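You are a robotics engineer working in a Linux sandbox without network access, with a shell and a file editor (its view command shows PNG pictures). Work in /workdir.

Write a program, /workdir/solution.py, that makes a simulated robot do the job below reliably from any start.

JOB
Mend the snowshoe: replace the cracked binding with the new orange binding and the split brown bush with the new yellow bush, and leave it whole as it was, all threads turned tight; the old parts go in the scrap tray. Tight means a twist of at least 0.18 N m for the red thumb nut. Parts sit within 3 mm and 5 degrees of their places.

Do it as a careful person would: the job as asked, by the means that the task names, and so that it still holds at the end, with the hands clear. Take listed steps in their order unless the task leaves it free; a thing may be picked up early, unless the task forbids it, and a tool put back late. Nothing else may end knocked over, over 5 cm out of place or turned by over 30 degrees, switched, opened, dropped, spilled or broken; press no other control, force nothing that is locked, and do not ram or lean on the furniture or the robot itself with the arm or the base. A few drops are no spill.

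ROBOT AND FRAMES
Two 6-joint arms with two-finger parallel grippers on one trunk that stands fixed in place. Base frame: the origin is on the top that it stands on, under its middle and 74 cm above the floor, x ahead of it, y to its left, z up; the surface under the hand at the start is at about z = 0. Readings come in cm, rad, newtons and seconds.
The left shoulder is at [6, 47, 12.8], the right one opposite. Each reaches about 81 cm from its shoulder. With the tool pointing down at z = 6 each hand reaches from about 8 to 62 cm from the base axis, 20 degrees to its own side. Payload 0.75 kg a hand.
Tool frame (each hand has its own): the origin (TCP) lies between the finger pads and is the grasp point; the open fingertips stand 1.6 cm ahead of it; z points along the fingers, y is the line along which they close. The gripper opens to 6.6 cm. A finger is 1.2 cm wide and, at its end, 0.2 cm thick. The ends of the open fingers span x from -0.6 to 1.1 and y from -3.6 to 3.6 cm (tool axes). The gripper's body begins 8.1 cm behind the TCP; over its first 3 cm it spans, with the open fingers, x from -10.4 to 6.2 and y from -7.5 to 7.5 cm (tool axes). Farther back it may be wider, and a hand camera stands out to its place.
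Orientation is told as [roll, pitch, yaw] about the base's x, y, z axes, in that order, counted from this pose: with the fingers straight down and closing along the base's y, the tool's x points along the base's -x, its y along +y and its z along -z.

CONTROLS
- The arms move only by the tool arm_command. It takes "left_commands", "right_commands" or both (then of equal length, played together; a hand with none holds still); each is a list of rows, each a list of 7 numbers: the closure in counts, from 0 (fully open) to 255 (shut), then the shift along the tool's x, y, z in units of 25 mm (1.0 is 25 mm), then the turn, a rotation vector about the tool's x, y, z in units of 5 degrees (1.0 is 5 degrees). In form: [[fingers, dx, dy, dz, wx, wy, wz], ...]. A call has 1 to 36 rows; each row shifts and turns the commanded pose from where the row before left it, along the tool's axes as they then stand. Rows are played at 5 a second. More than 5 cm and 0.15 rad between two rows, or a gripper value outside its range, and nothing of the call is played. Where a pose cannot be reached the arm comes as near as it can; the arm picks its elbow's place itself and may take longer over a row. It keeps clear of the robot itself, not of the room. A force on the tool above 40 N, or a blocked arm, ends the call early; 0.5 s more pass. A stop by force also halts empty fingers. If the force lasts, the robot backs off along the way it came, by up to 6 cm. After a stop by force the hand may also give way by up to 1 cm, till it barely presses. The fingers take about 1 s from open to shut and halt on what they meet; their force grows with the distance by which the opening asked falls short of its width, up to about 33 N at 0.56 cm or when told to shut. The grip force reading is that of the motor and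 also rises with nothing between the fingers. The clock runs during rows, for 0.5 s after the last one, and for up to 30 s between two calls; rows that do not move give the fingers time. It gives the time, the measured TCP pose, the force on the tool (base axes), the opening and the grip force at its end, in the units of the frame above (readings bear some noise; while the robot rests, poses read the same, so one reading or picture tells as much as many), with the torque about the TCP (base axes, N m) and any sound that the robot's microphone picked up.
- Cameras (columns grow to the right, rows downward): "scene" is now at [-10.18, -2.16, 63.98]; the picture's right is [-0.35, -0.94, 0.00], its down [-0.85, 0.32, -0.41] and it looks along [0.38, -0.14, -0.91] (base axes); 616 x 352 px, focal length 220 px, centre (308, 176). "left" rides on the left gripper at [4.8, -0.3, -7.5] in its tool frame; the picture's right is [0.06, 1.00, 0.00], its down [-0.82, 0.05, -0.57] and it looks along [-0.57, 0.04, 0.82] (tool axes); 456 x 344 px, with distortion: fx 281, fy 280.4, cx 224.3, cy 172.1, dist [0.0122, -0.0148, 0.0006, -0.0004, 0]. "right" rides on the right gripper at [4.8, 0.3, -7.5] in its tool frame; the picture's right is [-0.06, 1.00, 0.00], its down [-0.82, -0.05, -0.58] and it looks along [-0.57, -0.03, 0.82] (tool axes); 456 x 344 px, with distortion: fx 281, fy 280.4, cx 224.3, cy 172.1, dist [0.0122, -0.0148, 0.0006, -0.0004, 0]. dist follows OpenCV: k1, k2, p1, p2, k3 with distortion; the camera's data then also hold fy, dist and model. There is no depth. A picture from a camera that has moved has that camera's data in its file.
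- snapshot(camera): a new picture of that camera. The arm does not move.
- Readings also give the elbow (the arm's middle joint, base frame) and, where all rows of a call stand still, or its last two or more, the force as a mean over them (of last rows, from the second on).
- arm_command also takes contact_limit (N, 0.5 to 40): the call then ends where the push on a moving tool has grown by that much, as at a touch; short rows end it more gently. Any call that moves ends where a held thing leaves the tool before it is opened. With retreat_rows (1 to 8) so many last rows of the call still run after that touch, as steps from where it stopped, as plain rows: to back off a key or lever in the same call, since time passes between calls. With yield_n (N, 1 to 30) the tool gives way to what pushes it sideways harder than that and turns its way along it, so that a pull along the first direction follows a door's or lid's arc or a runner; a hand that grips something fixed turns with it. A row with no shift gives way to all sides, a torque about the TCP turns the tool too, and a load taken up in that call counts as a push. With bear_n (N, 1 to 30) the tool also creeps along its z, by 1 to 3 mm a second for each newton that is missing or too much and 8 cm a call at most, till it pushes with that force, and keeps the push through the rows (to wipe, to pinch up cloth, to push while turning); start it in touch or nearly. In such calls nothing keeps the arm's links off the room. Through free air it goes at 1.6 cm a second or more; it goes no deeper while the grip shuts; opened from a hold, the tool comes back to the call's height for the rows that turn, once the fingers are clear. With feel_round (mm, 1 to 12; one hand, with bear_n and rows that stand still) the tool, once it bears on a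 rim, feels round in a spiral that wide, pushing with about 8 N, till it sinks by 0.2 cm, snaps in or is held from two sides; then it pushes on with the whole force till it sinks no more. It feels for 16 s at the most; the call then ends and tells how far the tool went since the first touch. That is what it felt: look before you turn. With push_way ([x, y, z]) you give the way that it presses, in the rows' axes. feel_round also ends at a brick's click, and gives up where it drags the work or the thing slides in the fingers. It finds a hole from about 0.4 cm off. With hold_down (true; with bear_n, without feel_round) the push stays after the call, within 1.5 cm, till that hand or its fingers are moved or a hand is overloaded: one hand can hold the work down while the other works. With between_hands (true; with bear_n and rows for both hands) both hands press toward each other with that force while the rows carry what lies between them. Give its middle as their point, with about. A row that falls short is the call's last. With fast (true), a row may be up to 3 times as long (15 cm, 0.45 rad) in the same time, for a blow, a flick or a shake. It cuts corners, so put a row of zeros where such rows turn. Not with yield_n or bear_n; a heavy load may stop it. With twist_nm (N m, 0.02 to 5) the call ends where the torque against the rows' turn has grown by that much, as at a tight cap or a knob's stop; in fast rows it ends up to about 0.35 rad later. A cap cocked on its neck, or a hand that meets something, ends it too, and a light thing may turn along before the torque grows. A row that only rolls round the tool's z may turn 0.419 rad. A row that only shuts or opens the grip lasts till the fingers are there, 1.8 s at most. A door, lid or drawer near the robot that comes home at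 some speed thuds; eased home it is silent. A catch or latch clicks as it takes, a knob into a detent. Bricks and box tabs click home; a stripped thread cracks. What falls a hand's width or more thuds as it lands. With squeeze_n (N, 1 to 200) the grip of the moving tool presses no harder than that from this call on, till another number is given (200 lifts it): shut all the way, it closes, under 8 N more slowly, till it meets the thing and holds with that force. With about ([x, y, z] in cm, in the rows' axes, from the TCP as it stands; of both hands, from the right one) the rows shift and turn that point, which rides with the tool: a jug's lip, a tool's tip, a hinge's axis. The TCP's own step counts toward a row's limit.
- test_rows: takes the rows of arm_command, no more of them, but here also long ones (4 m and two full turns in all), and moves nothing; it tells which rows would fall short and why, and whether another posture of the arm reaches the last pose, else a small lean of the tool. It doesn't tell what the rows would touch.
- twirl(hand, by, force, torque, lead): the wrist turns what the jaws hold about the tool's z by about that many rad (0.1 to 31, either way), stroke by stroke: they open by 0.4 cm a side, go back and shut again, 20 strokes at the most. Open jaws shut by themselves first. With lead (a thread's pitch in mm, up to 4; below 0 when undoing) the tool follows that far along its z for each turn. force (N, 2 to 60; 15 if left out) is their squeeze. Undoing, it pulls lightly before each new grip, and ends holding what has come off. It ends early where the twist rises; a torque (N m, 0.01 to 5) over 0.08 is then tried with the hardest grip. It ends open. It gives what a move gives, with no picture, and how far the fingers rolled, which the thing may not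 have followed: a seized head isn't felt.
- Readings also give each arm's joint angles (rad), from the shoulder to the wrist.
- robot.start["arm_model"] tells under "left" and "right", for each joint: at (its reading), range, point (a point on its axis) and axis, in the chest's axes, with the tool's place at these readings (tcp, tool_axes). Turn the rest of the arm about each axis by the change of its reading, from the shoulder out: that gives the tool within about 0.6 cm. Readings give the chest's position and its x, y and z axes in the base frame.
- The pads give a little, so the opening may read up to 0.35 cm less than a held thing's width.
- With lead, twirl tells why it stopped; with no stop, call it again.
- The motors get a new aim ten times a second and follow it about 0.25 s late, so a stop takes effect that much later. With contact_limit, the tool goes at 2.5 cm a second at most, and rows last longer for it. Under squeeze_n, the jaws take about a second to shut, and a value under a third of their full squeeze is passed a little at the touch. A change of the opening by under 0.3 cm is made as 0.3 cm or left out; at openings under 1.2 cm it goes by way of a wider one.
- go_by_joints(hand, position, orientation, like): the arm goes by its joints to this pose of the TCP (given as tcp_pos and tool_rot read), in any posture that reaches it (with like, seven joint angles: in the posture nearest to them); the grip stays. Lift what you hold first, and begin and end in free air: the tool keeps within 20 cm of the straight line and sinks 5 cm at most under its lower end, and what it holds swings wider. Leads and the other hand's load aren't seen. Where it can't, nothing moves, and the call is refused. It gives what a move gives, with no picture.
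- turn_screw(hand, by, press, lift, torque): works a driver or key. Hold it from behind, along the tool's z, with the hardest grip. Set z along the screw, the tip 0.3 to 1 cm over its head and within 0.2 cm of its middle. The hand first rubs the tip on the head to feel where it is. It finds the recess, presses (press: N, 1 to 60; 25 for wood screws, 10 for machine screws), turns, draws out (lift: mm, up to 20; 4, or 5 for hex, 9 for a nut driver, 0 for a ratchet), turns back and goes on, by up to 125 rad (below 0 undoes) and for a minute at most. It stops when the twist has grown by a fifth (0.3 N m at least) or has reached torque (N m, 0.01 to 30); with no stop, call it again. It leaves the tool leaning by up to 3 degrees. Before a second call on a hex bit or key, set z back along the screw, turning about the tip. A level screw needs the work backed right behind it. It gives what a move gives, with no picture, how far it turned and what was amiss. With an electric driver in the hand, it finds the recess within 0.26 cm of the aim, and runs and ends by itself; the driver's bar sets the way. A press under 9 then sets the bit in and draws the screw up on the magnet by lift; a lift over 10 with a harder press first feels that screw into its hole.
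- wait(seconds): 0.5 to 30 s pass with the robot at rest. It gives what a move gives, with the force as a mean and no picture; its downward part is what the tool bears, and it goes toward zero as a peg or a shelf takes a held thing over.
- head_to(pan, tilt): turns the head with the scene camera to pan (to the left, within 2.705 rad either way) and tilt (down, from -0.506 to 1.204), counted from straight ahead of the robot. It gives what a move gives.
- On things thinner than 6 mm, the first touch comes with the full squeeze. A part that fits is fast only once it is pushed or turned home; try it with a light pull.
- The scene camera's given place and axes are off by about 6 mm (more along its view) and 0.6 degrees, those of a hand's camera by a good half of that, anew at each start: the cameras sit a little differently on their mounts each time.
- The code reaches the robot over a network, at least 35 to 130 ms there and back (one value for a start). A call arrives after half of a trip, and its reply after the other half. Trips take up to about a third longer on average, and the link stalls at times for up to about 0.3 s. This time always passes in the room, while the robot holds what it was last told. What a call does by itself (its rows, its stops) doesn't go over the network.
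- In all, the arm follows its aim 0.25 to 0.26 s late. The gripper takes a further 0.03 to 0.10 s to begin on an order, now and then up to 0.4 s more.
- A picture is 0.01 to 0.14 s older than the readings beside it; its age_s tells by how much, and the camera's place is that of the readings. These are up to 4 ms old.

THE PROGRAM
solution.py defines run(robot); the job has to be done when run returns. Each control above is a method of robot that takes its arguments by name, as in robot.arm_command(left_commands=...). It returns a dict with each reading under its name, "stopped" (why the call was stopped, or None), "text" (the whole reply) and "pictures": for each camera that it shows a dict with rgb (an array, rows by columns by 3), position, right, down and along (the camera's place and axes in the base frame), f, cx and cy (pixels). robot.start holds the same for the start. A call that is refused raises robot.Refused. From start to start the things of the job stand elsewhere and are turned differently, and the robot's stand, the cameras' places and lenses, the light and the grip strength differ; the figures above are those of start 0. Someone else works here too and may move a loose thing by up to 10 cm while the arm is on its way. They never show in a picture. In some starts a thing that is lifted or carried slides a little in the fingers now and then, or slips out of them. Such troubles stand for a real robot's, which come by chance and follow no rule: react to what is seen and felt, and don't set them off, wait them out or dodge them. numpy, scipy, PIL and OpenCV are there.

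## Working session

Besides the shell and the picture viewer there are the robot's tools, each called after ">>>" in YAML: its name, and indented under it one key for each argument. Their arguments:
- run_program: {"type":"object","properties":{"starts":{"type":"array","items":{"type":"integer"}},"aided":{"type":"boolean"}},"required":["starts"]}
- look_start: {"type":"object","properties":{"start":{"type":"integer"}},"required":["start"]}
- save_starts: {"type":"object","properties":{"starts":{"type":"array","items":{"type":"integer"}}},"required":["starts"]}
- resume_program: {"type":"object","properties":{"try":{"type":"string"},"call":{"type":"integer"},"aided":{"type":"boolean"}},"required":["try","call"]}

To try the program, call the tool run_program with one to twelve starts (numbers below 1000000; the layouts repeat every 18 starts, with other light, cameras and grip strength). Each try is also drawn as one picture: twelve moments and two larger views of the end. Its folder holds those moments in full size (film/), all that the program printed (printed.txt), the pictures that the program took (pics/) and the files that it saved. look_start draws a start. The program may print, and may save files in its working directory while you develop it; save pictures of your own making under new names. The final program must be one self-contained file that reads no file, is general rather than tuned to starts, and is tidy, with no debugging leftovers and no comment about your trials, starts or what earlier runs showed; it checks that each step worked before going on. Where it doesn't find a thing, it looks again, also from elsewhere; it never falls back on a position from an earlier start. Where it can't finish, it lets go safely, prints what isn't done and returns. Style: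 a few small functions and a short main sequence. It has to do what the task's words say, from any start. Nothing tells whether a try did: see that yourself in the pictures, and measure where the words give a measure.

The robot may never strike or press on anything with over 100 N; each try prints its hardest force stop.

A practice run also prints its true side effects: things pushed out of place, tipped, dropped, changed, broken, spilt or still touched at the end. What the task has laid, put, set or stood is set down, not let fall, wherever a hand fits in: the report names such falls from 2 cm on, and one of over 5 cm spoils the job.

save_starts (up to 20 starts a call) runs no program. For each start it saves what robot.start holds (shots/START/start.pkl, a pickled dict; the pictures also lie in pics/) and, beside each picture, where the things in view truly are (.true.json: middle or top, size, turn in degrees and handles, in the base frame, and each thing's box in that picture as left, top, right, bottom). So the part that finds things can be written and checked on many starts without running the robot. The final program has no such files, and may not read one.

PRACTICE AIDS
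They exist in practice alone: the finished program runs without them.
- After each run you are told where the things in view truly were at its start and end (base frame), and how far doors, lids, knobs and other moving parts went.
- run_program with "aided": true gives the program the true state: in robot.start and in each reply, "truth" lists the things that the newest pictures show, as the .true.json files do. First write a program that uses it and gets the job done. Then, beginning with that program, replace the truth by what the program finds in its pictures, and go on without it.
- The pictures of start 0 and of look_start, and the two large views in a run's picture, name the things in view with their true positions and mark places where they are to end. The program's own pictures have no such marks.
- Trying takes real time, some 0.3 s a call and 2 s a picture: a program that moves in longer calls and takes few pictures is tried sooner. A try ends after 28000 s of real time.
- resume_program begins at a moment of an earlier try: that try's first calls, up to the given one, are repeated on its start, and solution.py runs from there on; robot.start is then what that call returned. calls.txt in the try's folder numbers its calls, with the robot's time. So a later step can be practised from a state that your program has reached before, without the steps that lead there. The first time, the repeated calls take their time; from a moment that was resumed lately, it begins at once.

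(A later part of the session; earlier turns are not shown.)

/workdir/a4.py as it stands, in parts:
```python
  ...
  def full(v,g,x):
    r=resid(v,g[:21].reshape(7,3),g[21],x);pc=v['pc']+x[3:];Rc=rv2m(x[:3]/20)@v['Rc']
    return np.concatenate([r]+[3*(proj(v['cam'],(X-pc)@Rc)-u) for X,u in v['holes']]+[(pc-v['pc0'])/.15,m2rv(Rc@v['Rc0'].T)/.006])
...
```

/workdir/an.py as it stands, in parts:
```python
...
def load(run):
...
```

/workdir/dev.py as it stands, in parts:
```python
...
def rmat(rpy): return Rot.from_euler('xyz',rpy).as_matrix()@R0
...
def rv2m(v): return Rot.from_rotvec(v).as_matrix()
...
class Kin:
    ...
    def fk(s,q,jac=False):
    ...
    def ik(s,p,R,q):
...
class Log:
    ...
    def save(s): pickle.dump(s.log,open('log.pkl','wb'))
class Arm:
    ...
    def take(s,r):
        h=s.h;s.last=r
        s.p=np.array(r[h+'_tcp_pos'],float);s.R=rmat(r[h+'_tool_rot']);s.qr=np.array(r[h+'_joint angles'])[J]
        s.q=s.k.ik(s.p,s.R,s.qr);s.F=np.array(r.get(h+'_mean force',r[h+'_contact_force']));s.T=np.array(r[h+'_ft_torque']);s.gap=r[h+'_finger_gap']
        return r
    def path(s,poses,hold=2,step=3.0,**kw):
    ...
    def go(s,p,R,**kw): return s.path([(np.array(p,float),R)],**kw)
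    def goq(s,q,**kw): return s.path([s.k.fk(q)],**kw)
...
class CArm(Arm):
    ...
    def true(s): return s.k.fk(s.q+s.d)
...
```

View /workdir/v/a.png

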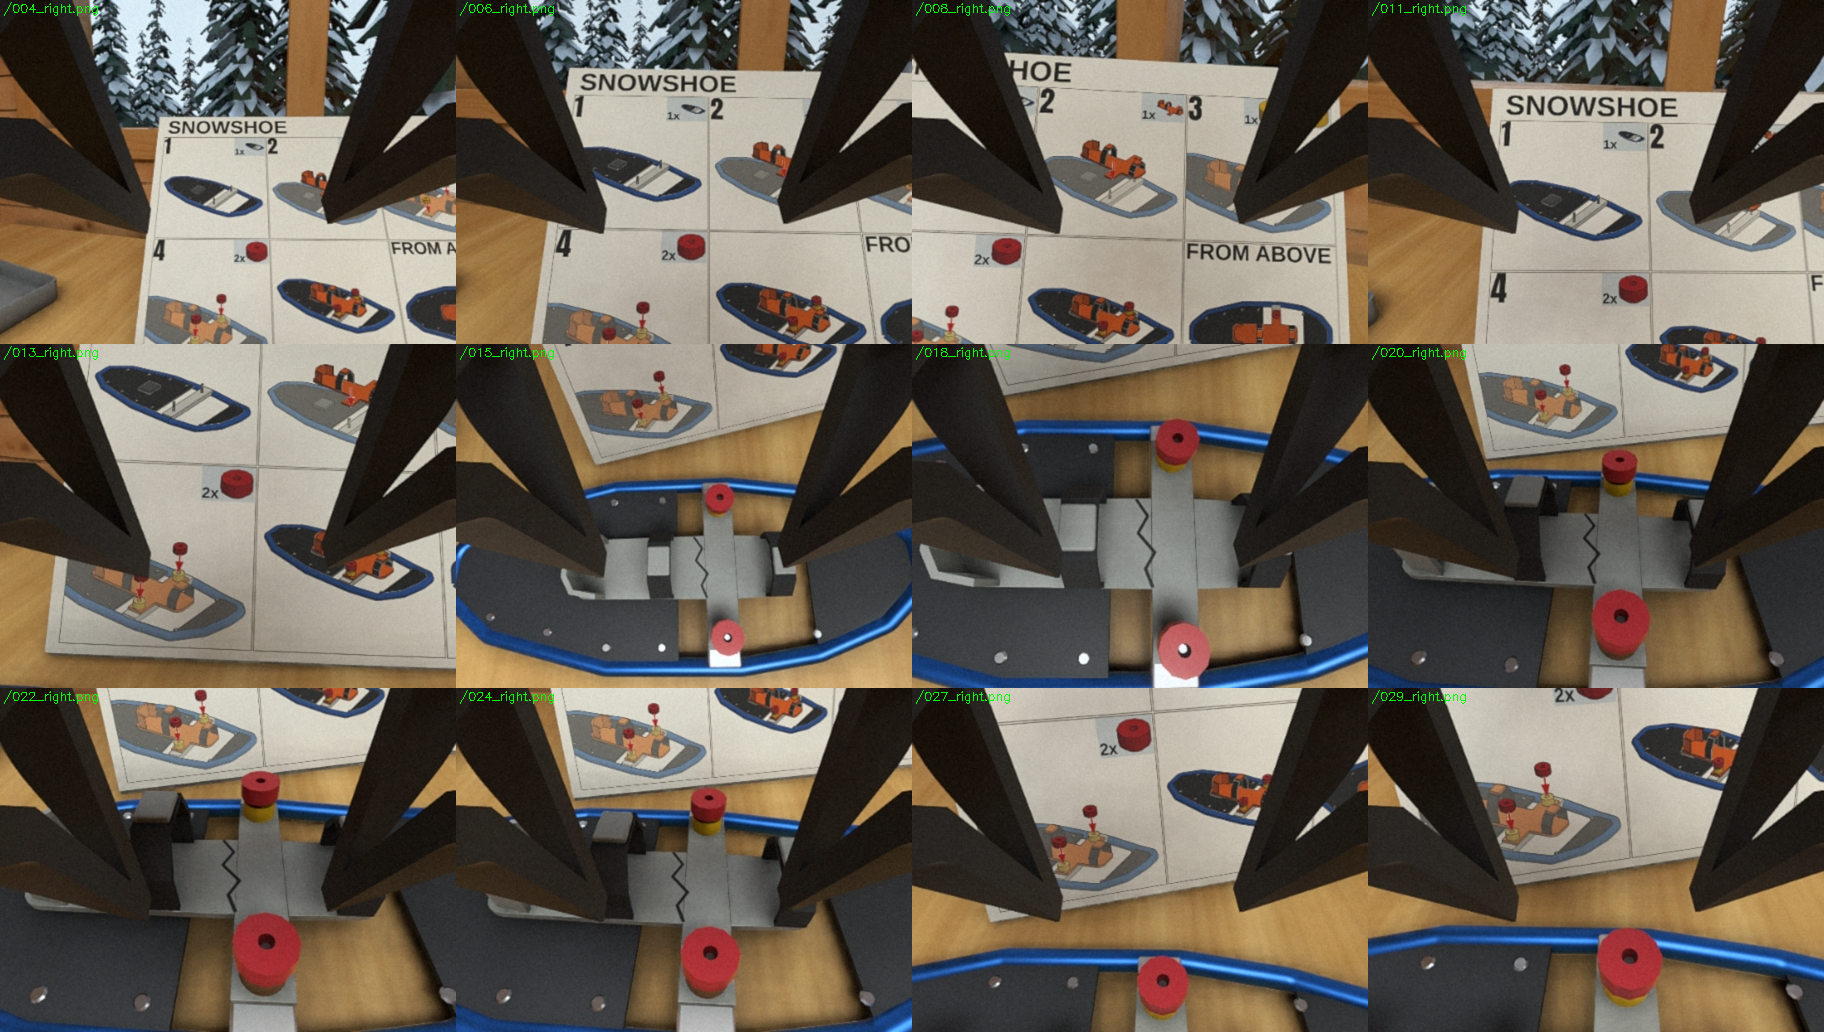

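View /workdir/v/b.png

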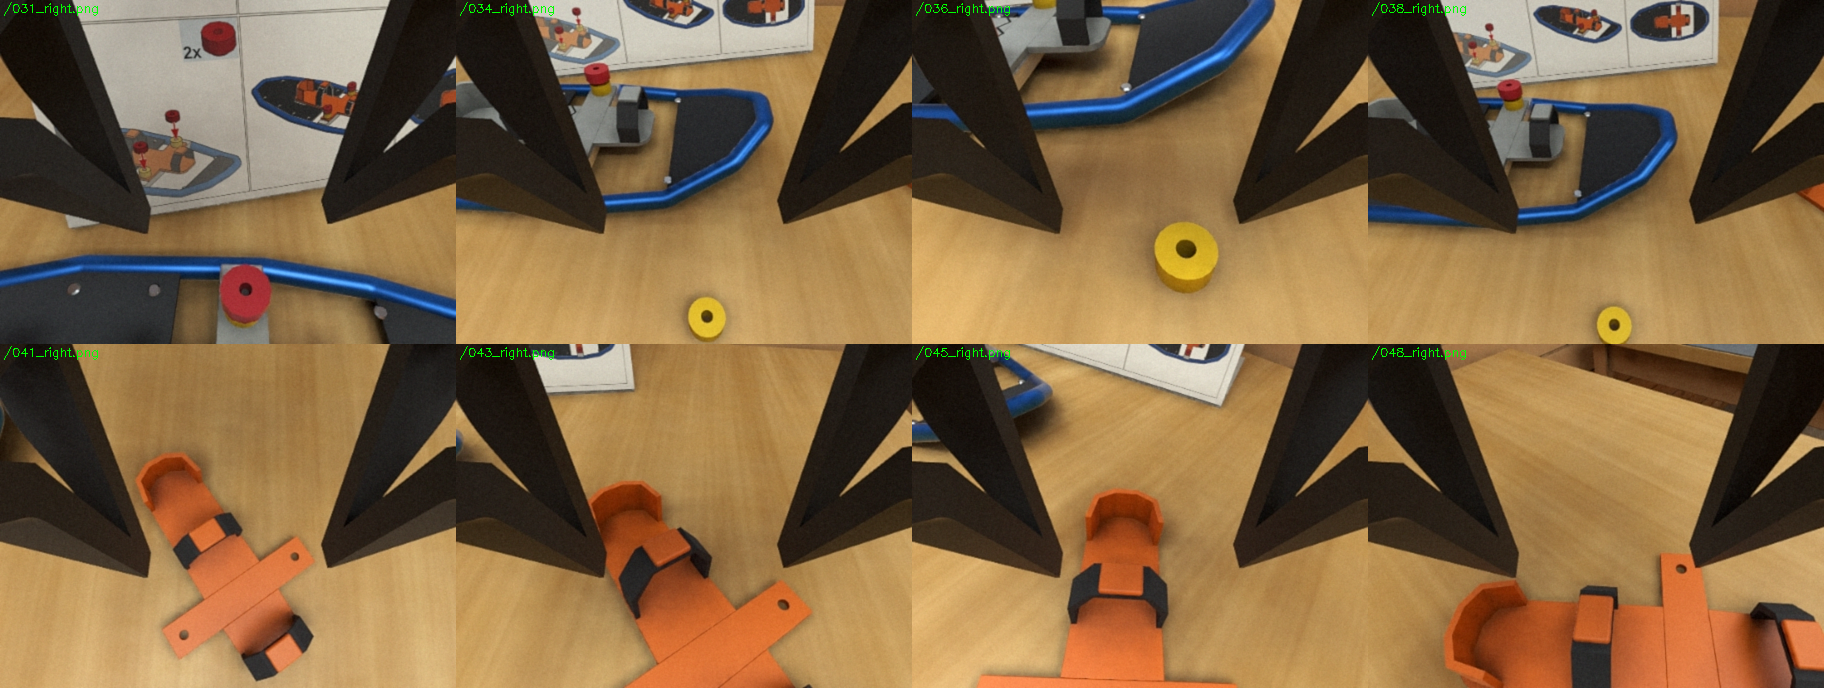

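```bash
cd /workdir && cat > f1.py <<'P'
from an import *
import glob,json
for s in range(18):
    st=pickle.load(open(f'shots/{s}/start.pkl','rb'))
    tr={}
    for f in glob.glob(f'shots/{s}/pics/*.true.json'):
        for t in json.load(open(f))['things']:
            if 'centre' in t: tr.setdefault(t['name'],t)
    g=lambda n:(tr[n]['centre'][:2],tr[n]['yaw']) if n in tr else None
    print(s,st['chest position'],st['chest axes'][0],'| stud',g('split brown bush'),'ob',g('orange binding'),'nb',g('new yellow bush'),'tray',g('scrap tray'),'leaf',g('snowshoe leaflet'))
print(st.keys());print(st['arm_model']['right'])
for h in('left','right'):print(st[h+'_tcp_pos'],st[h+'_tool_rot'],st[h+'_joint angles'])
P
python3 f1.py; cat runs/009_start4/printed.txt | cut -c1-200 | head -90
```

```text
0 [-0.0, -0.02, 12.81] [1.0, -0.0002, 0.0] | stud ([31.2, -9.5], -90.0) ob ([28.1, -45.4], -144.0) nb ([20.3, -21.4], -33.0) tray ([46.1, 32.9], -98.0) leaf ([63.0, -14.6], -76.0)
1 [-0.01, 0.01, 12.81] [1.0, -0.0002, 0.0] | stud None ob ([35.9, -58.0], 6.0) nb ([46.2, -18.1], -11.0) tray ([33.6, 22.8], -100.0) leaf None
2 [0.01, 0.0, 12.81] [1.0, -0.0002, 0.0] | stud ([31.2, -19.5], -90.0) ob ([26.5, -58.2], -52.0) nb ([22.4, -24.6], -171.0) tray ([31.0, 22.2], -83.0) leaf ([63.5, -15.1], -95.0)
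3 [-0.0, 0.0, 12.79] [1.0, 0.0, 0.0] | stud None ob ([16.3, -28.3], 68.0) nb ([44.9, -3.6], 21.0) tray ([44.5, 47.5], -92.0) leaf ([60.9, 3.9], -92.0)
4 [-0.0, 0.0, 12.81] [1.0, -0.0002, 0.0] | stud None ob ([37.4, -38.3], -79.0) nb ([15.1, -24.5], 57.0) tray ([32.6, 40.2], -104.0) leaf ([57.6, 4.2], -90.0)
5 [0.01, -0.02, 12.81] [1.0, -0.0002, 0.0] | stud ([31.2, -9.5], -90.0) ob ([30.1, -40.8], 22.0) nb ([20.1, -9.9], -170.0) tray ([36.1, 32.3], -82.0) leaf ([65.7, 5.8], -93.0)
6 [-0.01, 0.0, 12.81] [1.0, -0.0002, 0.0] | stud ([31.2, -19.5], -90.0) ob ([40.2, -52.9], 40.0) nb ([11.0, -30.5], -154.0) tray ([33.6, 22.6], -94.0) leaf None
7 [-0.01, -0.0, 12.81] [1.0, 0.0, 0.0] | stud ([31.2, 0.5], -90.0) ob ([40.0, -33.0], 41.0) nb ([14.4, -13.7], -123.0) tray ([33.2, 39.0], -89.0) leaf ([66.9, 2.9], -94.0)
8 [-0.0, -0.02, 12.79] [1.0, -0.0002, 0.0] | stud None ob ([28.2, -47.7], -71.0) nb ([13.8, -14.8], 54.0) tray ([31.8, 30.1], -97.0) leaf ([62.0, -6.9], -86.0)
9 [-0.02, -0.01, 12.8] [1.0, -0.0002, 0.0] | stud ([26.2, -14.5], -90.0) ob ([31.0, -46.6], 175.0) nb ([17.4, -23.7], -115.0) tray ([35.1, 28.9], -88.0) leaf ([64.2, -1.7], -88.0)
10 [-0.0, 0.02, 12.79] [1.0, -0.0002, 0.0] | stud ([31.2, 0.5], -90.0) ob ([23.2, -31.9], -169.0) nb ([16.4, -11.8], -88.0) tray ([35.6, 43.1], -94.0) leaf ([65.7, 0.4], -100.0)
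11 [-0.01, 0.0, 12.81] [1.0, 0.0, 0.0] | stud ([31.2, -14.5], -90.0) ob ([52.1, -43.8], 5.0) nb ([21.3, -20.2], 171.0) tray ([37.4, 26.4], -87.0) leaf ([66.3, -4.7], -87.0)
12 [0.0, 0.0, 12.8] [1.0, 0.0, 0.0] | stud ([31.2, -14.5], -90.0) ob ([57.1, -48.0], 61.0) nb ([23.6, -12.6], 52.0) tray ([34.5, 27.8], -87.0) leaf ([68.0, 1.9], -91.0)
13 [-0.01, -0.02, 12.8] [1.0, -0.0002, 0.0] | stud ([31.2, -14.5], -90.0) ob ([54.0, -44.9], 4.0) nb ([18.3, -35.0], 121.0) tray ([42.2, 29.0], -71.0) leaf ([68.7, -10.3], -88.0)
14 [0.01, 0.02, 12.8] [1.0, -0.0002, 0.0] | stud ([31.2, 0.5], -90.0) ob ([25.6, -32.2], -5.0) nb ([19.4, -2.8], 76.0) tray ([39.3, 44.1], -102.0) leaf ([62.4, 6.0], -92.0)
15 [-0.02, -0.0, 12.8] [1.0, 0.0, 0.0] | stud ([31.2, -9.5], -90.0) ob ([35.1, -42.3], 159.0) nb ([14.5, -18.9], -56.0) tray ([31.6, 29.8], -90.0) leaf ([60.9, -10.6], -90.0)
16 [-0.01, -0.01, 12.81] [1.0, -0.0002, 0.0] | stud None ob ([34.2, -46.2], 66.0) nb ([19.2, -35.4], 154.0) tray ([24.5, 26.0], -89.0) leaf None
17 [0.01, 0.01, 12.8] [1.0, 0.0, 0.0] | stud ([26.2, -19.5], -90.0) ob ([44.9, -52.5], -83.0) nb ([10.8, -19.3], -137.0) tray ([35.6, 24.4], -81.0) leaf ([59.5, -11.3], -77.0)
dict_keys(['stopped', 'text', 'time_s', 'left_tcp_pos', 'left_tool_rot', 'left_contact_force', 'left_ft_torque', 'left_finger_gap', 'left_finger_force', 'left_joint angles', 'left_elbow', 'right_tcp_pos', 'right_tool_rot', 'right_contact_force', 'right_ft_torque', 'right_finger_gap', 'right_finger_force', 'right_joint angles', 'right_elbow', 'chest position', 'chest axes', 'head pan, tilt', 'pictures', 'arm_model'])
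{'at': [0.31852, -0.43092, 0.0, 1.92231, -0.0007, 1.66033, 0.31678], 'range': [[-3.05433, 3.05433], [-1.81514, 1.22173], [0.0, 0.0], [0.03491, 3.10669], [-3.05433, 3.05433], [-1.8326, 2.19911], [-3.05433, 3.05433]], 'point': [[6.0, -47.0, -4.8], [6.0, -47.0, 0.0], [6.0, -47.0, 0.0], [-0.76, -49.23, 29.75], [18.17, -42.99, 31.33], [27.64, -39.86, 32.13], [27.54, -39.91, 21.65]], 'axis': [[0.0, 0.0, 1.0], [-0.3131, 0.9497, 0.0], [0.0, 0.0, 0.0], [-0.3131, 0.9497, 0.0], [0.9467, 0.3121, 0.0793], [-0.3131, 0.9497, -0.0007], [-0.0094, -0.0039, -0.9999]], 'slides': [False, False, False, False, False, False, False], 'tcp': [27.46, -39.94, 12.15], 'tool_axes': [[-1.0, -0.0009, 0.0086], [-0.0009, 1.0, -0.0038], [-0.0086, -0.0039, -1.0]]}
[29.02, -0.06, 22.17] [0.016, 0.007, -0.001] [1.115, 0.778, 0.0, 0.375, 0.002, 2.005, 1.114]
[27.46, -39.95, 24.95] [-0.004, 0.009, 0.001] [0.318, -0.431, 0.0, 1.922, 0.0, 1.66, 0.316]
resume keys ['stopped', 'text', 'time_s', 'chest position', 'chest axes', 'head pan, tilt', 'truth', 'pictures', 'arm_model']
  lev t=142.1 p=[26.41 -4.49  6.76] tilt=[0.1 0.2] q5=-2.91 e=[-2.  8.  6.  8.  4. -8.] F=[-0.8  0.1  3.7] T=[ 0.32 -0.11 -0.12] gap=2.38 ff=32.6 stop=None err=[0.1 1.1 1.6]
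  lev t=143.0 p=[26.46 -4.57  6.7 ] tilt=[-0. -0.] q5=-2.91 e=[-1.  7. 11.  8. -0. -5.] F=[1.2 4.3 5.4] T=[-0.05  0.03  0.02] gap=2.38 ff=33.3 stop=None err=[0.6 0.3 1. ]
      T red thumb nut [37.9, -4.0, 4.4] -87.0 0
      T red thumb nut [26.5, -4.6, 6.2] -112.0 0
down t=144.0 p=[26.43 -4.79  6.32] tilt=[-0.  -0.6] q5=-2.90 e=[ -1.  10.   4.  13.   2. -12.] F=[-3.7 -6.   0.3] T=[ 0.37 -0.23 -0.04] gap=2.38 ff=33.0 stop=None 
down t=145.0 p=[26.41 -4.82  5.98] tilt=[-0.2 -1. ] q5=-2.90 e=[ -1.   8.   5.  12.   0. -13.] F=[-2.6 -5.6  2.4] T=[ 0.05 -0.15  0.01] gap=2.38 ff=33.0 stop=None 
down t=145.9 p=[26.39 -4.81  5.97] tilt=[-0.4 -1. ] q5=-2.90 e=[ -1.  14.   5.  10.   0. -13.] F=[ -5.9 -10.7   5.9] T=[ 0.01 -0.02 -0.01] gap=2.38 ff=32.9 stop=None 
down t=146.9 p=[26.42 -4.77  5.96] tilt=[-0.3 -0.9] q5=-2.90 e=[ -1.  19.   7.  10.   0. -12.] F=[ -7.1 -14.5   6. ] T=[ 0.35 -0.31  0.01] gap=2.35 ff=33.0 stop=None 
down t=147.8 p=[26.42 -4.78  5.96] tilt=[-0.3 -0.9] q5=-2.90 e=[ -0.  26.   7.  10.   1. -12.] F=[-1.8 -3.  11.2] T=[-0.26 -0.01  0.05] gap=2.35 ff=33.3 stop=None 
      T red thumb nut [37.9, -4.0, 4.4] -87.0 0
      T red thumb nut [26.4, -4.8, 5.5] -111.0 1
stroke t=151.8 p=[26.22 -4.71  5.4 ] tilt=[-1.  -1.2] q5=2.90 e=[-2. 14.  7.  2.  3. -9.] F=[-3.5 -5.7  5.2] T=[0.15 0.11 0.01] gap=2.3 ff=33.7 stop=None 
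      T red thumb nut [37.8, -4.2, 4.4] -87.0 0
      T red thumb nut [26.3, -4.8, 5.0] -78.0 0
stroke t=162.4 p=[26.27 -5.    4.72] tilt=[-1.2 -2.2] q5=2.90 e=[ 1.  2.  2.  5.  3. -6.] F=[-4.  -8.  -0.9] T=[ 0.28  0.1  -0.03] gap=2.21 ff=33.8 stop=None 
      T red thumb nut [37.9, -4.3, 4.4] -87.0 0
      T red thumb nut [26.3, -4.9, 4.9] -47.0 0
stroke t=173.1 p=[26.16 -5.04  4.55] tilt=[-1.5 -2.4] q5=2.89 e=[ 0. -2.  2.  2.  1. -5.] F=[1.9 5.1 3.1] T=[-0.29  0.33  0.09] gap=2.14 ff=32.9 stop=None 
      T red thumb nut [37.8, -4.4, 4.4] -87.0 0
      T red thumb nut [26.2, -5.0, 4.8] -23.0 0
stroke t=182.5 p=[26.13 -5.01  4.56] tilt=[-1.7 -2.4] q5=2.88 e=[ 0. -2.  4. -0. -1.  9.] F=[-0.4  0.  -0.6] T=[0.21 0.37 0.15] gap=2.04 ff=33.2 stop=None 
      T red thumb nut [37.8, -5.8, 4.7] -94.0 1
      T red thumb nut [26.2, -5.0, 4.8] 14.0 1
stroke t=193.4 p=[26.07 -5.05  4.42] tilt=[-1.4 -2.6] q5=2.89 e=[-3. -3. -1.  5.  4. -8.] F=[1.4 4.2 1.6] T=[-0.08  0.23  0.03] gap=2.09 ff=32.9 stop=None 
      T red thumb nut [35.5, -11.8, 4.4] -126.0 0
      T red thumb nut [26.2, -4.9, 4.6] 58.0 0
stroke t=205.3 p=[26.15 -5.12  4.42] tilt=[-1.5 -2.6] q5=2.90 e=[-0. -3. -0.  5.  1. -7.] F=[-2.6 -5.3  0. ] T=[0.45 0.03 0.  ] gap=2.14 ff=32.9 stop=None 
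      T red thumb nut [35.5, -12.1, 4.5] -127.0 0
      T red thumb nut [26.2, -5.1, 4.7] 96.0 0
stroke t=216.4 p=[26.06 -4.97  4.4 ] tilt=[-1.2 -2.4] q5=2.17 e=[0. 0. 0. 0. 0. 0.] F=[-1.3 -0.7 -0.1] T=[-0.03 -0.04 -0.09] gap=2.18 ff=32.9 stop=stopped in row 15 (right hand): the torque grew by th
      | stopped in row 15 (right hand): the torque grew by the amount asked; the commanded pose is now the measured one
      T red thumb nut [36.0, -11.5, 4.5] -123.0 1
      T red thumb nut [26.2, -5.1, 4.6] 159.0 1
small t=221.9 p=[26.04 -4.96  4.39] tilt=[-1.5 -2.3] q5=0.03 e=[ 2.  0. -1. -5.  1. 31.] F=[ 0.7  2.3 -0.2] T=[-0.05 -0.14  0.14] gap=2.26 ff=32.8 stop=None 
small t=223.2 p=[26.04 -4.96  4.39] tilt=[-1.5 -2.2] q5=0.07 e=[ 2.  0. -1. -6.  2. 28.] F=[2.2 5.2 0.2] T=[-0.27 -0.08  0.19] gap=2.26 ff=32.6 stop=None 
small t=224.6 p=[26.06 -4.96  4.39] tilt=[-1.6 -2.2] q5=0.10 e=[ 3.  1. -2. -7.  3. 32.] F=[ 0.7  2.4 -0.1] T=[-0.11 -0.1   0.15] gap=2.26 ff=32.4 stop=None 
small t=225.9 p=[26.09 -4.94  4.37] tilt=[-1.3 -2.1] q5=0.16 e=[ 2.  1. -3. -4.  6. 20.] F=[0.2 0.7 0. ] T=[ 0.23 -0.31  0.02] gap=2.23 ff=33.3 stop=None 
      T red thumb nut [35.5, -11.8, 4.4] -125.0 0
      T red thumb nut [26.1, -5.0, 4.5] 150.0 0
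small t=227.3 p=[26.05 -5.    4.38] tilt=[-1.5 -2.3] q5=0.19 e=[ 2.  1. -2. -5.  2. 25.] F=[-1.5 -3.7 -0.1] T=[ 0.42 -0.21  0.05] gap=2.23 ff=32.6 stop=None 
small t=228.7 p=[26.04 -4.97  4.38] tilt=[-1.5 -2.2] q5=0.23 e=[ 2.  1. -3. -7.  4. 29.] F=[4.5 8.4 0.9] T=[-0.3   0.27  0.13] gap=2.23 ff=32.9 stop=None 
small t=230.1 p=[26.03 -4.99  4.37] tilt=[-1.6 -2.2] q5=0.27 e=[ 2.  1. -2. -7.  2. 30.] F=[-0.8 -1.2 -0.3] T=[-0.01 -0.12  0.1 ] gap=2.23 ff=33.6 stop=None 
small t=231.5 p=[26.05 -4.95  4.37] tilt=[-1.6 -2.2] q5=0.31 e=[ 3. -0. -1. -8.  2. 28.] F=[3.3 5.6 0.3] T=[-0.28  0.28  0.13] gap=2.23 ff=33.2 stop=None 
      T red thumb nut [35.0, -12.3, 4.4] -129.0 0
      T red thumb nut [26.0, -5.0, 4.5] 142.0 0
small t=232.9 p=[26.04 -4.98  4.37] tilt=[-1.6 -2.3] q5=0.35 e=[ 2.  0. -1. -7.  1. 25.] F=[1.7 3.3 0.5] T=[-0.34  0.29  0.13] gap=2.23 ff=32.9 stop=None 
small t=234.2 p=[26.06 -4.97  4.36] tilt=[-1.5 -2.1] q5=0.39 e=[ 3.  1. -3. -7.  4. 29.] F=[ 6.2 11.4  3.5] T=[-0.36  0.25  0.19] gap=2.23 ff=32.6 stop=None 
small t=235.6 p=[26.01 -5.01  4.36] tilt=[-1.6 -2.3] q5=0.43 e=[ 2.  1. -2. -6.  1. 23.] F=[ 0.  -0.6 -0.2] T=[-0.27  0.34  0.13] gap=2.23 ff=33.3 stop=None 
small t=236.9 p=[26.01 -5.    4.36] tilt=[-1.5 -2.3] q5=0.46 e=[ 1.  1. -3. -5.  2. 31.] F=[ 0.6  1.4 -0.3] T=[-0.24  0.25  0.16] gap=2.23 ff=33.0 stop=None 
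      T red thumb nut [34.8, -12.6, 4.4] -131.0 0
      T red thumb nut [26.0, -5.1, 4.5] 133.0 0
small t=238.3 p=[26.03 -4.98  4.35] tilt=[-1.6 -2.3] q5=0.50 e=[ 2.  0. -2. -7.  2. 32.] F=[5.  9.3 4.2] T=[-0.35  0.24  0.19] gap=2.23 ff=33.3 stop=None 
small t=239.7 p=[26.03 -4.97  4.35] tilt=[-1.5 -2.2] q5=0.54 e=[ 2.  1. -3. -7.  4. 32.] F=[1.4 2.6 0.1] T=[-0.35  0.25  0.22] gap=2.23 ff=33.1 stop=None 
small t=241.1 p=[26.   -4.95  4.35] tilt=[-1.5 -2.2] q5=0.58 e=[ 1.  0. -2. -6.  3. 36.] F=[-0.8 -2.2  0.2] T=[ 0.14 -0.16  0.22] gap=2.23 ff=32.8 stop=None 
small t=242.4 p=[25.99 -4.93  4.36] tilt=[-1.4 -2.3] q5=0.62 e=[-0. -0. -1. -4.  2. 35.] F=[-1.  -1.1  0.3] T=[ 0.23 -0.35  0.28] gap=2.23 ff=32.4 stop=None 
      T red thumb nut [34.6, -12.6, 4.4] -131.0 0
      T red thumb nut [25.9, -5.0, 4.5] 125.0 0
small t=243.8 p=[25.94 -4.91  4.36] tilt=[-1.6 -2.2] q5=0.66 e=[ 0. -0. -1. -7.  2. 33.] F=[1.6 3.7 0.5] T=[-0.34  0.28  0.27] gap=2.23 ff=33.5 stop=None 
small t=245.2 p=[25.94 -4.91  4.36] tilt=[-1.4 -2.2] q5=0.70 e=[-1.  0. -2. -5.  3. 33.] F=[1.3 3.1 0.2] T=[-0.27 -0.03  0.28] gap=2.23 ff=32.6 stop=None 
small t=246.5 p=[25.84 -4.85  4.34] tilt=[-1.6 -2.2] q5=0.74 e=[-2. -1. -1. -8.  3. 32.] F=[2.1 5.4 0.4] T=[-0.36  0.18  0.25] gap=2.21 ff=32.5 stop=None 
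small t=247.9 p=[25.85 -4.85  4.34] tilt=[-1.4 -2.3] q5=0.79 e=[-4. -1. -1. -4.  3. 29.] F=[0.6 3.4 0. ] T=[ 0.1  -0.28  0.17] gap=2.18 ff=33.3 stop=None 
      T red thumb nut [34.4, -12.6, 4.5] -132.0 0
      T red thumb nut [25.8, -4.9, 4.5] 122.0 0
small t=249.3 p=[25.86 -4.86  4.34] tilt=[-1.5 -2.2] q5=0.82 e=[-2.  0. -2. -7.  4. 37.] F=[2.6 7.6 0.8] T=[-0.44 -0.08  0.26] gap=2.18 ff=32.7 stop=None 
small t=250.6 p=[25.88 -4.87  4.33] tilt=[-1.4 -2.2] q5=0.87 e=[-3.  0. -2. -4.  4. 26.] F=[1.9 5.8 1. ] T=[-0.34  0.09  0.19] gap=2.16 ff=33.1 stop=None 
small t=252.0 p=[25.89 -4.87  4.33] tilt=[-1.4 -2.2] q5=0.90 e=[-3.  0. -2. -4.  5. 33.] F=[-0.2  0.7  0.1] T=[-0.17 -0.21  0.25] gap=2.14 ff=33.1 stop=None 
small t=253.3 p=[25.91 -4.91  4.34] tilt=[-1.6 -2.3] q5=0.94 e=[-1. -1. -1. -7.  1. 37.] F=[-1.  -0.5 -0.1] T=[-0.2  -0.11  0.26] gap=2.11 ff=32.7 stop=None 
      T red thumb nut [34.4, -12.6, 4.5] -132.0 0
      T red thumb nut [25.8, -4.9, 4.5] 121.0 0
```

```bash
cd /workdir && cat > f2.py <<'P'
from an import *
def series(run):
    log=pickle.load(open(f'runs/{run}/log.pkl','rb'));st=log[0][2];out={}
    for h in('left','right'):
        k=Kin(st,h);p=np.array(st[h+'_tcp_pos']);R=rmat(st[h+'_tool_rot']);q=k.ik(p,R,np.array(st[h+'_joint angles'])[J]);qc=q.copy();S=[]
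        for n,a,r in log[1:]:
            if n!='arm_command' or h+'_commands' not in a:continue
            qs=[qc]
            for row in a[h+'_commands']:
                p=p+R@np.array(row[1:4])*2.5;R=R@rv2m(np.radians(np.array(row[4:])*5));qs.append(k.ik(p,R,qs[-1]))
            qc=qs[-1];pm=np.array(r[h+'_tcp_pos']);Rm=rmat(r[h+'_tool_rot']);q1=k.ik(pm,Rm,np.array(r[h+'_joint angles'])[J])
            qs=np.array(qs);d=np.diff(qs,axis=0);d=d[np.abs(d).max(1)>1e-5]
            if len(d)and not r['stopped'] and 'short' not in r['text']:S.append((q1,qc-q1,q1-q,d[-1],k.fk(q1,True)[2][2]))
            if r['stopped'] or 'now the measured' in r['text']:p,R,qc=pm,Rm,q1
            q=q1
        out[h]=[np.array(x) for x in zip(*S)]
    return out
import matplotlib
P
python3 -c "import matplotlib" ; sed -i '$d' f2.py; cat >> f2.py <<'P'
if __name__=='__main__':
  W,H=300,200;im=np.full((H*6,W*6,3),255,np.uint8)
  for ri,run in enumerate(['005_start4','005_start22','005_start7']):
    o=series(run)
    for hi,h in enumerate(o):
        q,e,dq,dl,jz=o[h]
        for j in range(6):
            x=q[:,j] if j in(0,3,5) else -jz[:,j]
            xs=(x-x.min())/(np.ptp(x)+1e-9)
            y0=(ri*2+hi)*H;cv2.line(im,(j*W,y0+H//2),(j*W+W-10,y0+H//2),(0,0,0));cv2.rectangle(im,(j*W,y0),(j*W+W,y0+H),(0,0,0))
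            sc=2 if j==1 else 5
            for v in(-40,-30,-20,-10,10,20):
                if abs(v*sc)<100:cv2.line(im,(j*W,y0+H//2-v*sc),(j*W+W-10,y0+H//2-v*sc),(220,220,220))
            cv2.putText(im,f'{run[9:]} {h} j{j} {x.min():.1f}..{x.max():.1f}',(j*W+3,y0+12),0,.4,(0,0,0))
            for i in range(len(x)):
                if abs(dq[i,j])<.003:c=(0,200,0)
                else:c=(0,0,255) if dl[i,j]>0 else(255,0,0)
                cv2.circle(im,(int(j*W+10+xs[i]*(W-30)),int(y0+H//2-np.clip(e[i,j]*1000*sc,-99,99))),2 if abs(dq[i,j])<.05 else 3,c,-1)
  cv2.imwrite('v/a.png',im)
P
python3 f2.py
```

```text
Traceback (most recent call last):
  File "<string>", line 1, in <module>
    import matplotlib
ModuleNotFoundError: No module named 'matplotlib'
```

View /workdir/v/a.png

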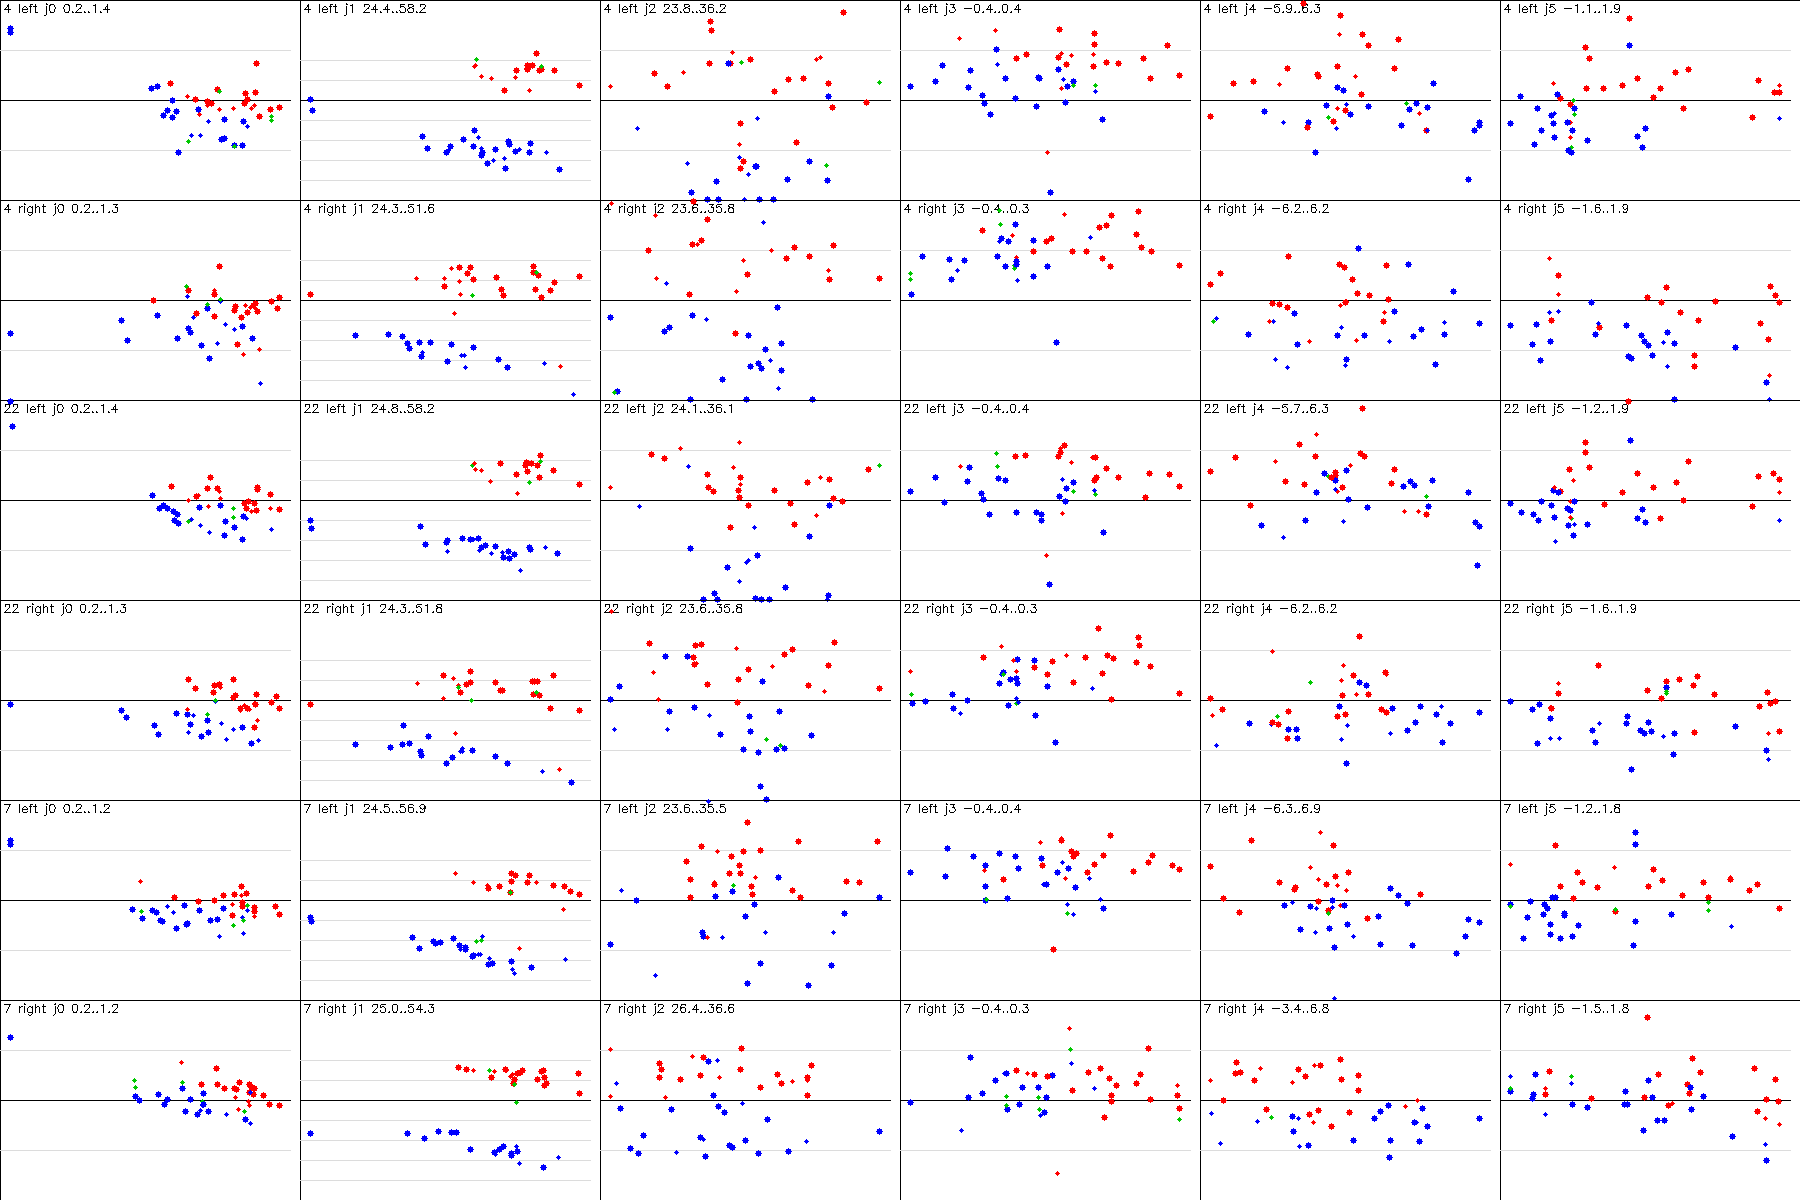

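```bash
cd /workdir && cat > solution.py <<'P'
import sys; sys.path.insert(0,'/workdir')
from dev import *
np.set_printoptions(precision=2,suppress=True,linewidth=200)
def run(robot):
    robot=Log(robot)
    a=Arm(robot,'right');b=Arm(robot,'left')
    b.go([25,35,25],rmat([0,0,0]))
    a.go([34,-4,14],rmat([0,0,1.0]))
    q0=a.qc.copy();out=[]
    step=np.array([1,3,2,1.5,1.5,1.5])*1e-3
    for k in list(range(1,19))+list(range(17,-19,-1))+list(range(-17,19)):
        a.goq(q0+step*k,hold=0);out.append(np.r_[a.qc-q0,a.q-q0,a.last['time_s']])
    for w in range(4):
        a.take(robot.wait(seconds=1));out.append(np.r_[a.qc-q0,a.q-q0,a.last['time_s']])
    np.save('stair.npy',out)
    # trace a larger move in time
    for dz in (3,-3,3,-3):
        a.go(a.cp+[0,0,dz],a.cR,hold=0);print('dz',dz,np.round(1000*(a.qc-a.q),1),a.last['time_s'])
        for w in range(3):
            a.path([],hold=1);print('   ',np.round(1000*(a.qc-a.q),1),a.last['time_s'])
    r=robot.go_by_joints(hand='right',position=[30,-10,15],orientation=[0,0,1.0]);print(r['text'])
    a.take(r);a.cp,a.cR=np.array([30.,-10,15]),rmat([0,0,1.]);a.qc=a.k.ik(a.cp,a.cR,a.q);print(np.round(1000*(a.qc-a.q),1))
    for dz in (0,-3,3):
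        a.go(a.cp+[0,0,dz],a.cR,hold=2);print('dz',dz,np.round(1000*(a.qc-a.q),1),a.last['time_s'])
    robot.save()
P
```

```text
(no output)
```

>>> run_program:
  starts: [4,22]
  aided: true

```text
start 4: the program ran to its end; ended at 97 s after 116 calls; force stops 0; side effects: none; picture: runs/010_start4/film.png
truly, at the start (base frame, cm): orange binding middle [37.4, -38.3, 2.7], turned -79.0 degrees; yellow bush middle [37.8, -4.5, 3.1], turned -90.0 degrees; new yellow bush middle [15.1, -24.5, 0.6], turned 57.0 degrees; red thumb nut middle [37.8, -4.5, 4.4], turned -90.0 degrees; red thumb nut middle [26.2, -4.5, 4.4], turned -90.0 degrees; cracked binding middle [32.0, -1.0, 4.7], turned -90.0 degrees; scrap tray top [32.6, 40.2, 0.4], turned -104.0 degrees; blue snowshoe middle [32.0, 0.1, 2.5], turned -90.0 degrees; snowshoe leaflet middle [57.6, 4.2, 13.3], turned -90.0 degrees; scrap tray middle [32.6, 40.2, 1.8], turned -104.0 degrees
truly, at the end (base frame, cm): orange binding middle [37.4, -38.3, 2.7], turned -79.0 degrees; yellow bush middle [37.8, -4.5, 3.1], turned -90.0 degrees; new yellow bush middle [15.1, -24.5, 0.6], turned 57.0 degrees; red thumb nut middle [37.8, -4.5, 4.4], turned -90.0 degrees; red thumb nut middle [26.2, -4.5, 4.4], turned -90.0 degrees; cracked binding middle [32.0, -1.0, 4.7], turned -90.0 degrees; split brown bush middle [26.2, -4.5, 3.1], turned -90.0 degrees; scrap tray top [32.6, 40.2, 0.4], turned -104.0 degrees; blue snowshoe middle [32.0, 0.1, 2.5], turned -90.0 degrees; scrap tray middle [32.6, 40.2, 1.8], turned -104.0 degrees; snowshoe leaflet middle [57.6, 4.2, 13.3], turned -90.0 degrees
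dz 3 [ -2.   -3.2 -11.9   6.4   6.5   0.8] 81.3
    [-1.5 -3.8 -7.3  6.5  2.5  1.2] 82.1
    [-1.5 -3.8 -7.3  6.5  2.5  1.2] 82.8
    [-1.5 -3.8 -7.3  6.5  2.5  1.2] 83.6
dz -3 [  0.6   7.9  18.2   5.9 -12.6   0.4] 84.3
    [  0.4   5.8  17.3   6.  -11.7   2.2] 85.1
    [  0.4   5.8  17.3   6.  -11.7   2.2] 85.9
    [  0.4   5.7  17.    6.  -11.4   2.2] 86.6
dz 3 [ 0.1 -4.7 -4.7  5.9  0.7  4.7] 87.4
    [ 0.1 -4.6 -1.6  5.9 -2.5  4.7] 88.1
    [ 0.1 -4.6 -1.6  5.9 -2.5  4.7] 88.9
    [ 0.1 -4.6 -1.6  5.9 -2.5  4.7] 89.7
dz -3 [  0.4   6.5  20.5   6.  -17.7   2.1] 90.4
    [  0.7   6.   16.1   6.1 -12.7   2.5] 91.2
    [  0.7   6.   16.1   6.1 -12.7   2.5] 91.9
    [  0.7   6.   16.1   6.1 -12.7   2.5] 92.7
time_s: 93.8
left_tcp_pos: [24.99, 34.93, 25.01]
left_tool_rot: [-0.009, -0.002, 0.004]
left_contact_force: [9.8, -7.6, 5.9]
left_ft_torque: [-0.03, -0.27, 0.04]
left_finger_gap: 6.6
left_finger_force: 0.0
left_joint angles: [0.56, -0.443, 0.0, 1.93, 0.007, 1.649, 0.564]
left_elbow: [-0.4, 51.0, 42.49]
right_tcp_pos: [29.92, -9.83, 13.2]
right_tool_rot: [0.002, 0.045, 1.002]
right_contact_force: [11.3, 18.7, 2.1]
right_ft_torque: [-0.32, 0.26, -0.02]
right_finger_gap: 6.6
right_finger_force: 0.1
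right_joint angles: [0.998, 0.344, 0.0, 1.424, 0.002, 1.419, -0.003]
right_elbow: [14.5, -33.81, 39.09]
chest position: [-0.0, 0.0, 12.81]
chest axes: [[1.0, 0.0, 0.0], [0.0, 1.0, 0.0], [0.0, 0.0, 1.0]]
head pan, tilt: [0.131, 1.162]
[ -2.8 -45.2   6.7  -1.8  -6.5  -0.5]
dz 0 [ -2.9 -43.3   2.7  -1.9  -4.4  -0.6] 95.0
dz -3 [  0.8 -22.5  -3.8  -1.9   0.3   3.3] 96.2
dz 3 [ -0.1 -45.   -3.9  -1.6  -4.2   3.2] 97.3

start 22: the program ran to its end; ended at 102 s after 116 calls; force stops 0; side effects: none; picture: runs/010_start22/film.png
truly, at the start (base frame, cm): orange binding middle [37.4, -38.3, 2.7], turned -79.0 degrees; yellow bush middle [37.8, -4.5, 3.1], turned -90.0 degrees; new yellow bush middle [15.1, -24.5, 0.6], turned 57.0 degrees; red thumb nut middle [37.8, -4.5, 4.4], turned -90.0 degrees; red thumb nut middle [26.2, -4.5, 4.4], turned -90.0 degrees; cracked binding middle [32.0, -1.0, 4.7], turned -90.0 degrees; scrap tray top [32.6, 40.2, 0.4], turned -104.0 degrees; blue snowshoe middle [32.0, 0.1, 2.5], turned -90.0 degrees; snowshoe leaflet middle [57.6, 4.2, 13.3], turned -90.0 degrees; scrap tray middle [32.6, 40.2, 1.8], turned -104.0 degrees
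truly, at the end (base frame, cm): orange binding middle [37.4, -38.3, 2.7], turned -79.0 degrees; yellow bush middle [37.8, -4.5, 3.1], turned -90.0 degrees; new yellow bush middle [15.1, -24.5, 0.6], turned 57.0 degrees; red thumb nut middle [37.8, -4.5, 4.4], turned -90.0 degrees; red thumb nut middle [26.2, -4.5, 4.4], turned -90.0 degrees; cracked binding middle [32.0, -1.0, 4.7], turned -90.0 degrees; split brown bush middle [26.2, -4.5, 3.1], turned -90.0 degrees; scrap tray top [32.6, 40.2, 0.4], turned -104.0 degrees; blue snowshoe middle [32.0, 0.1, 2.5], turned -90.0 degrees; scrap tray middle [32.6, 40.2, 1.8], turned -104.0 degrees; snowshoe leaflet middle [57.6, 4.2, 13.3], turned -90.0 degrees
dz 3 [  0.6   0.4 -19.4   5.2  12.5  -1.5] 85.3
    [  0.8   0.3 -16.6   5.2   9.7  -1.4] 86.1
    [  0.8   0.3 -16.6   5.2   9.7  -1.4] 86.9
    [  0.8   0.3 -16.6   5.2   9.7  -1.4] 87.7
dz -3 [ 1.3  9.4  2.5  3.4 -2.3 -3.6] 88.5
    [ 0.5  9.  -2.4  5.2  0.8 -4.4] 89.3
    [ 0.5  9.  -2.4  5.2  0.8 -4.4] 90.1
    [ 0.5  9.  -2.4  5.2  0.8 -4.4] 91.0
dz 3 [  0.1   0.1 -28.5   5.2  14.9   0. ] 91.8
    [ -0.   -1.1 -23.7   5.2  11.3  -0.2] 92.5
    [ -0.   -1.1 -23.7   5.2  11.3  -0.2] 93.3
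    [ -0.   -1.1 -23.7   5.2  11.3  -0.2] 94.1
dz -3 [ 0.5  9.2 -4.5  5.2  0.8 -4.4] 94.9
    [ 0.5  8.9 -6.   5.2  2.6 -4.4] 95.7
    [ 0.5  8.9 -6.   5.2  2.6 -4.4] 96.5
    [ 0.5  8.9 -6.   5.2  2.6 -4.4] 97.3
time_s: 98.5
left_tcp_pos: [25.26, 34.94, 24.83]
left_tool_rot: [-0.007, 0.002, 0.004]
left_contact_force: [9.4, -7.4, 4.7]
left_ft_torque: [-0.08, -0.34, 0.05]
left_finger_gap: 6.59
left_finger_force: 0.1
left_joint angles: [0.553, -0.435, 0.0, 1.929, 0.007, 1.646, 0.557]
left_elbow: [-0.1, 50.78, 42.51]
right_tcp_pos: [29.92, -9.84, 13.19]
right_tool_rot: [0.0, 0.045, 1.002]
right_contact_force: [12.4, 18.5, 2.8]
right_ft_torque: [-0.26, 0.31, -0.05]
right_finger_gap: 6.59
right_finger_force: 0.0
right_joint angles: [0.998, 0.342, 0.0, 1.426, 0.0, 1.419, -0.003]
right_elbow: [14.49, -33.79, 39.09]
chest position: [0.02, 0.01, 12.81]
chest axes: [[1.0, 0.0, 0.0], [0.0, 1.0, 0.0], [0.0, 0.0, 1.0]]
head pan, tilt: [0.003, 1.086]
[ -3.5 -45.    6.    0.1  -6.   -1.6]
dz 0 [ -3.4 -43.7   3.    0.1  -4.3  -1.5] 99.7
dz -3 [ -2.6 -22.6  -6.2   0.1  -4.2  -0.6] 100.9
dz 3 [ -2.6 -37.4 -20.    0.2   3.3  -0.6] 102.0
```

```bash
cd /workdir && cat > plot.py <<'P'
import numpy as np,cv2
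def plots(panels,out,cols=3,W=420,H=300):
    rows=(len(panels)+cols-1)//cols;im=np.full((rows*H,cols*W,3),255,np.uint8)
    C=[(0,0,220),(220,0,0),(0,150,0),(0,140,220),(150,0,150),(120,120,0)]
    for k,(title,curves) in enumerate(panels):
        x0,y0=k%cols*W,k//cols*H
        X=np.concatenate([np.asarray(c[0],float) for c in curves]);Y=np.concatenate([np.asarray(c[1],float) for c in curves])
        f=lambda x,y:(int(x0+35+(x-X.min())/(np.ptp(X)+1e-9)*(W-45)),int(y0+H-20-(y-Y.min())/(np.ptp(Y)+1e-9)*(H-40)))
        for y in np.linspace(Y.min(),Y.max(),5):cv2.line(im,f(X.min(),y),f(X.max(),y),(220,220,220));cv2.putText(im,'%.3g'%y,(x0,f(0,y)[1]),0,.35,(0,0,0))
        for x in np.linspace(X.min(),X.max(),5):cv2.putText(im,'%.3g'%x,(f(x,0)[0]-12,y0+H-5),0,.35,(0,0,0))
        cv2.putText(im,title,(x0+40,y0+12),0,.45,(0,0,0))
        for c,(x,y) in zip(C,curves):
            pts=[f(a,b) for a,b in zip(x,y)];cv2.polylines(im,[np.array(pts)],False,c)
            for p in pts:cv2.circle(im,p,2,c,-1)
    cv2.imwrite(out,im)
P
python3 - <<'P'
from plot import *
D=[np.load(f'runs/010_start{s}/stair.npy') for s in(4,22)]
plots([(f'j{j} meas vs cmd',[(d[:,j]*1e3,d[:,6+j]*1e3) for d in D]) for j in range(6)],'v/a.png',W=560,H=420)
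P
```

```text
(no output)
```

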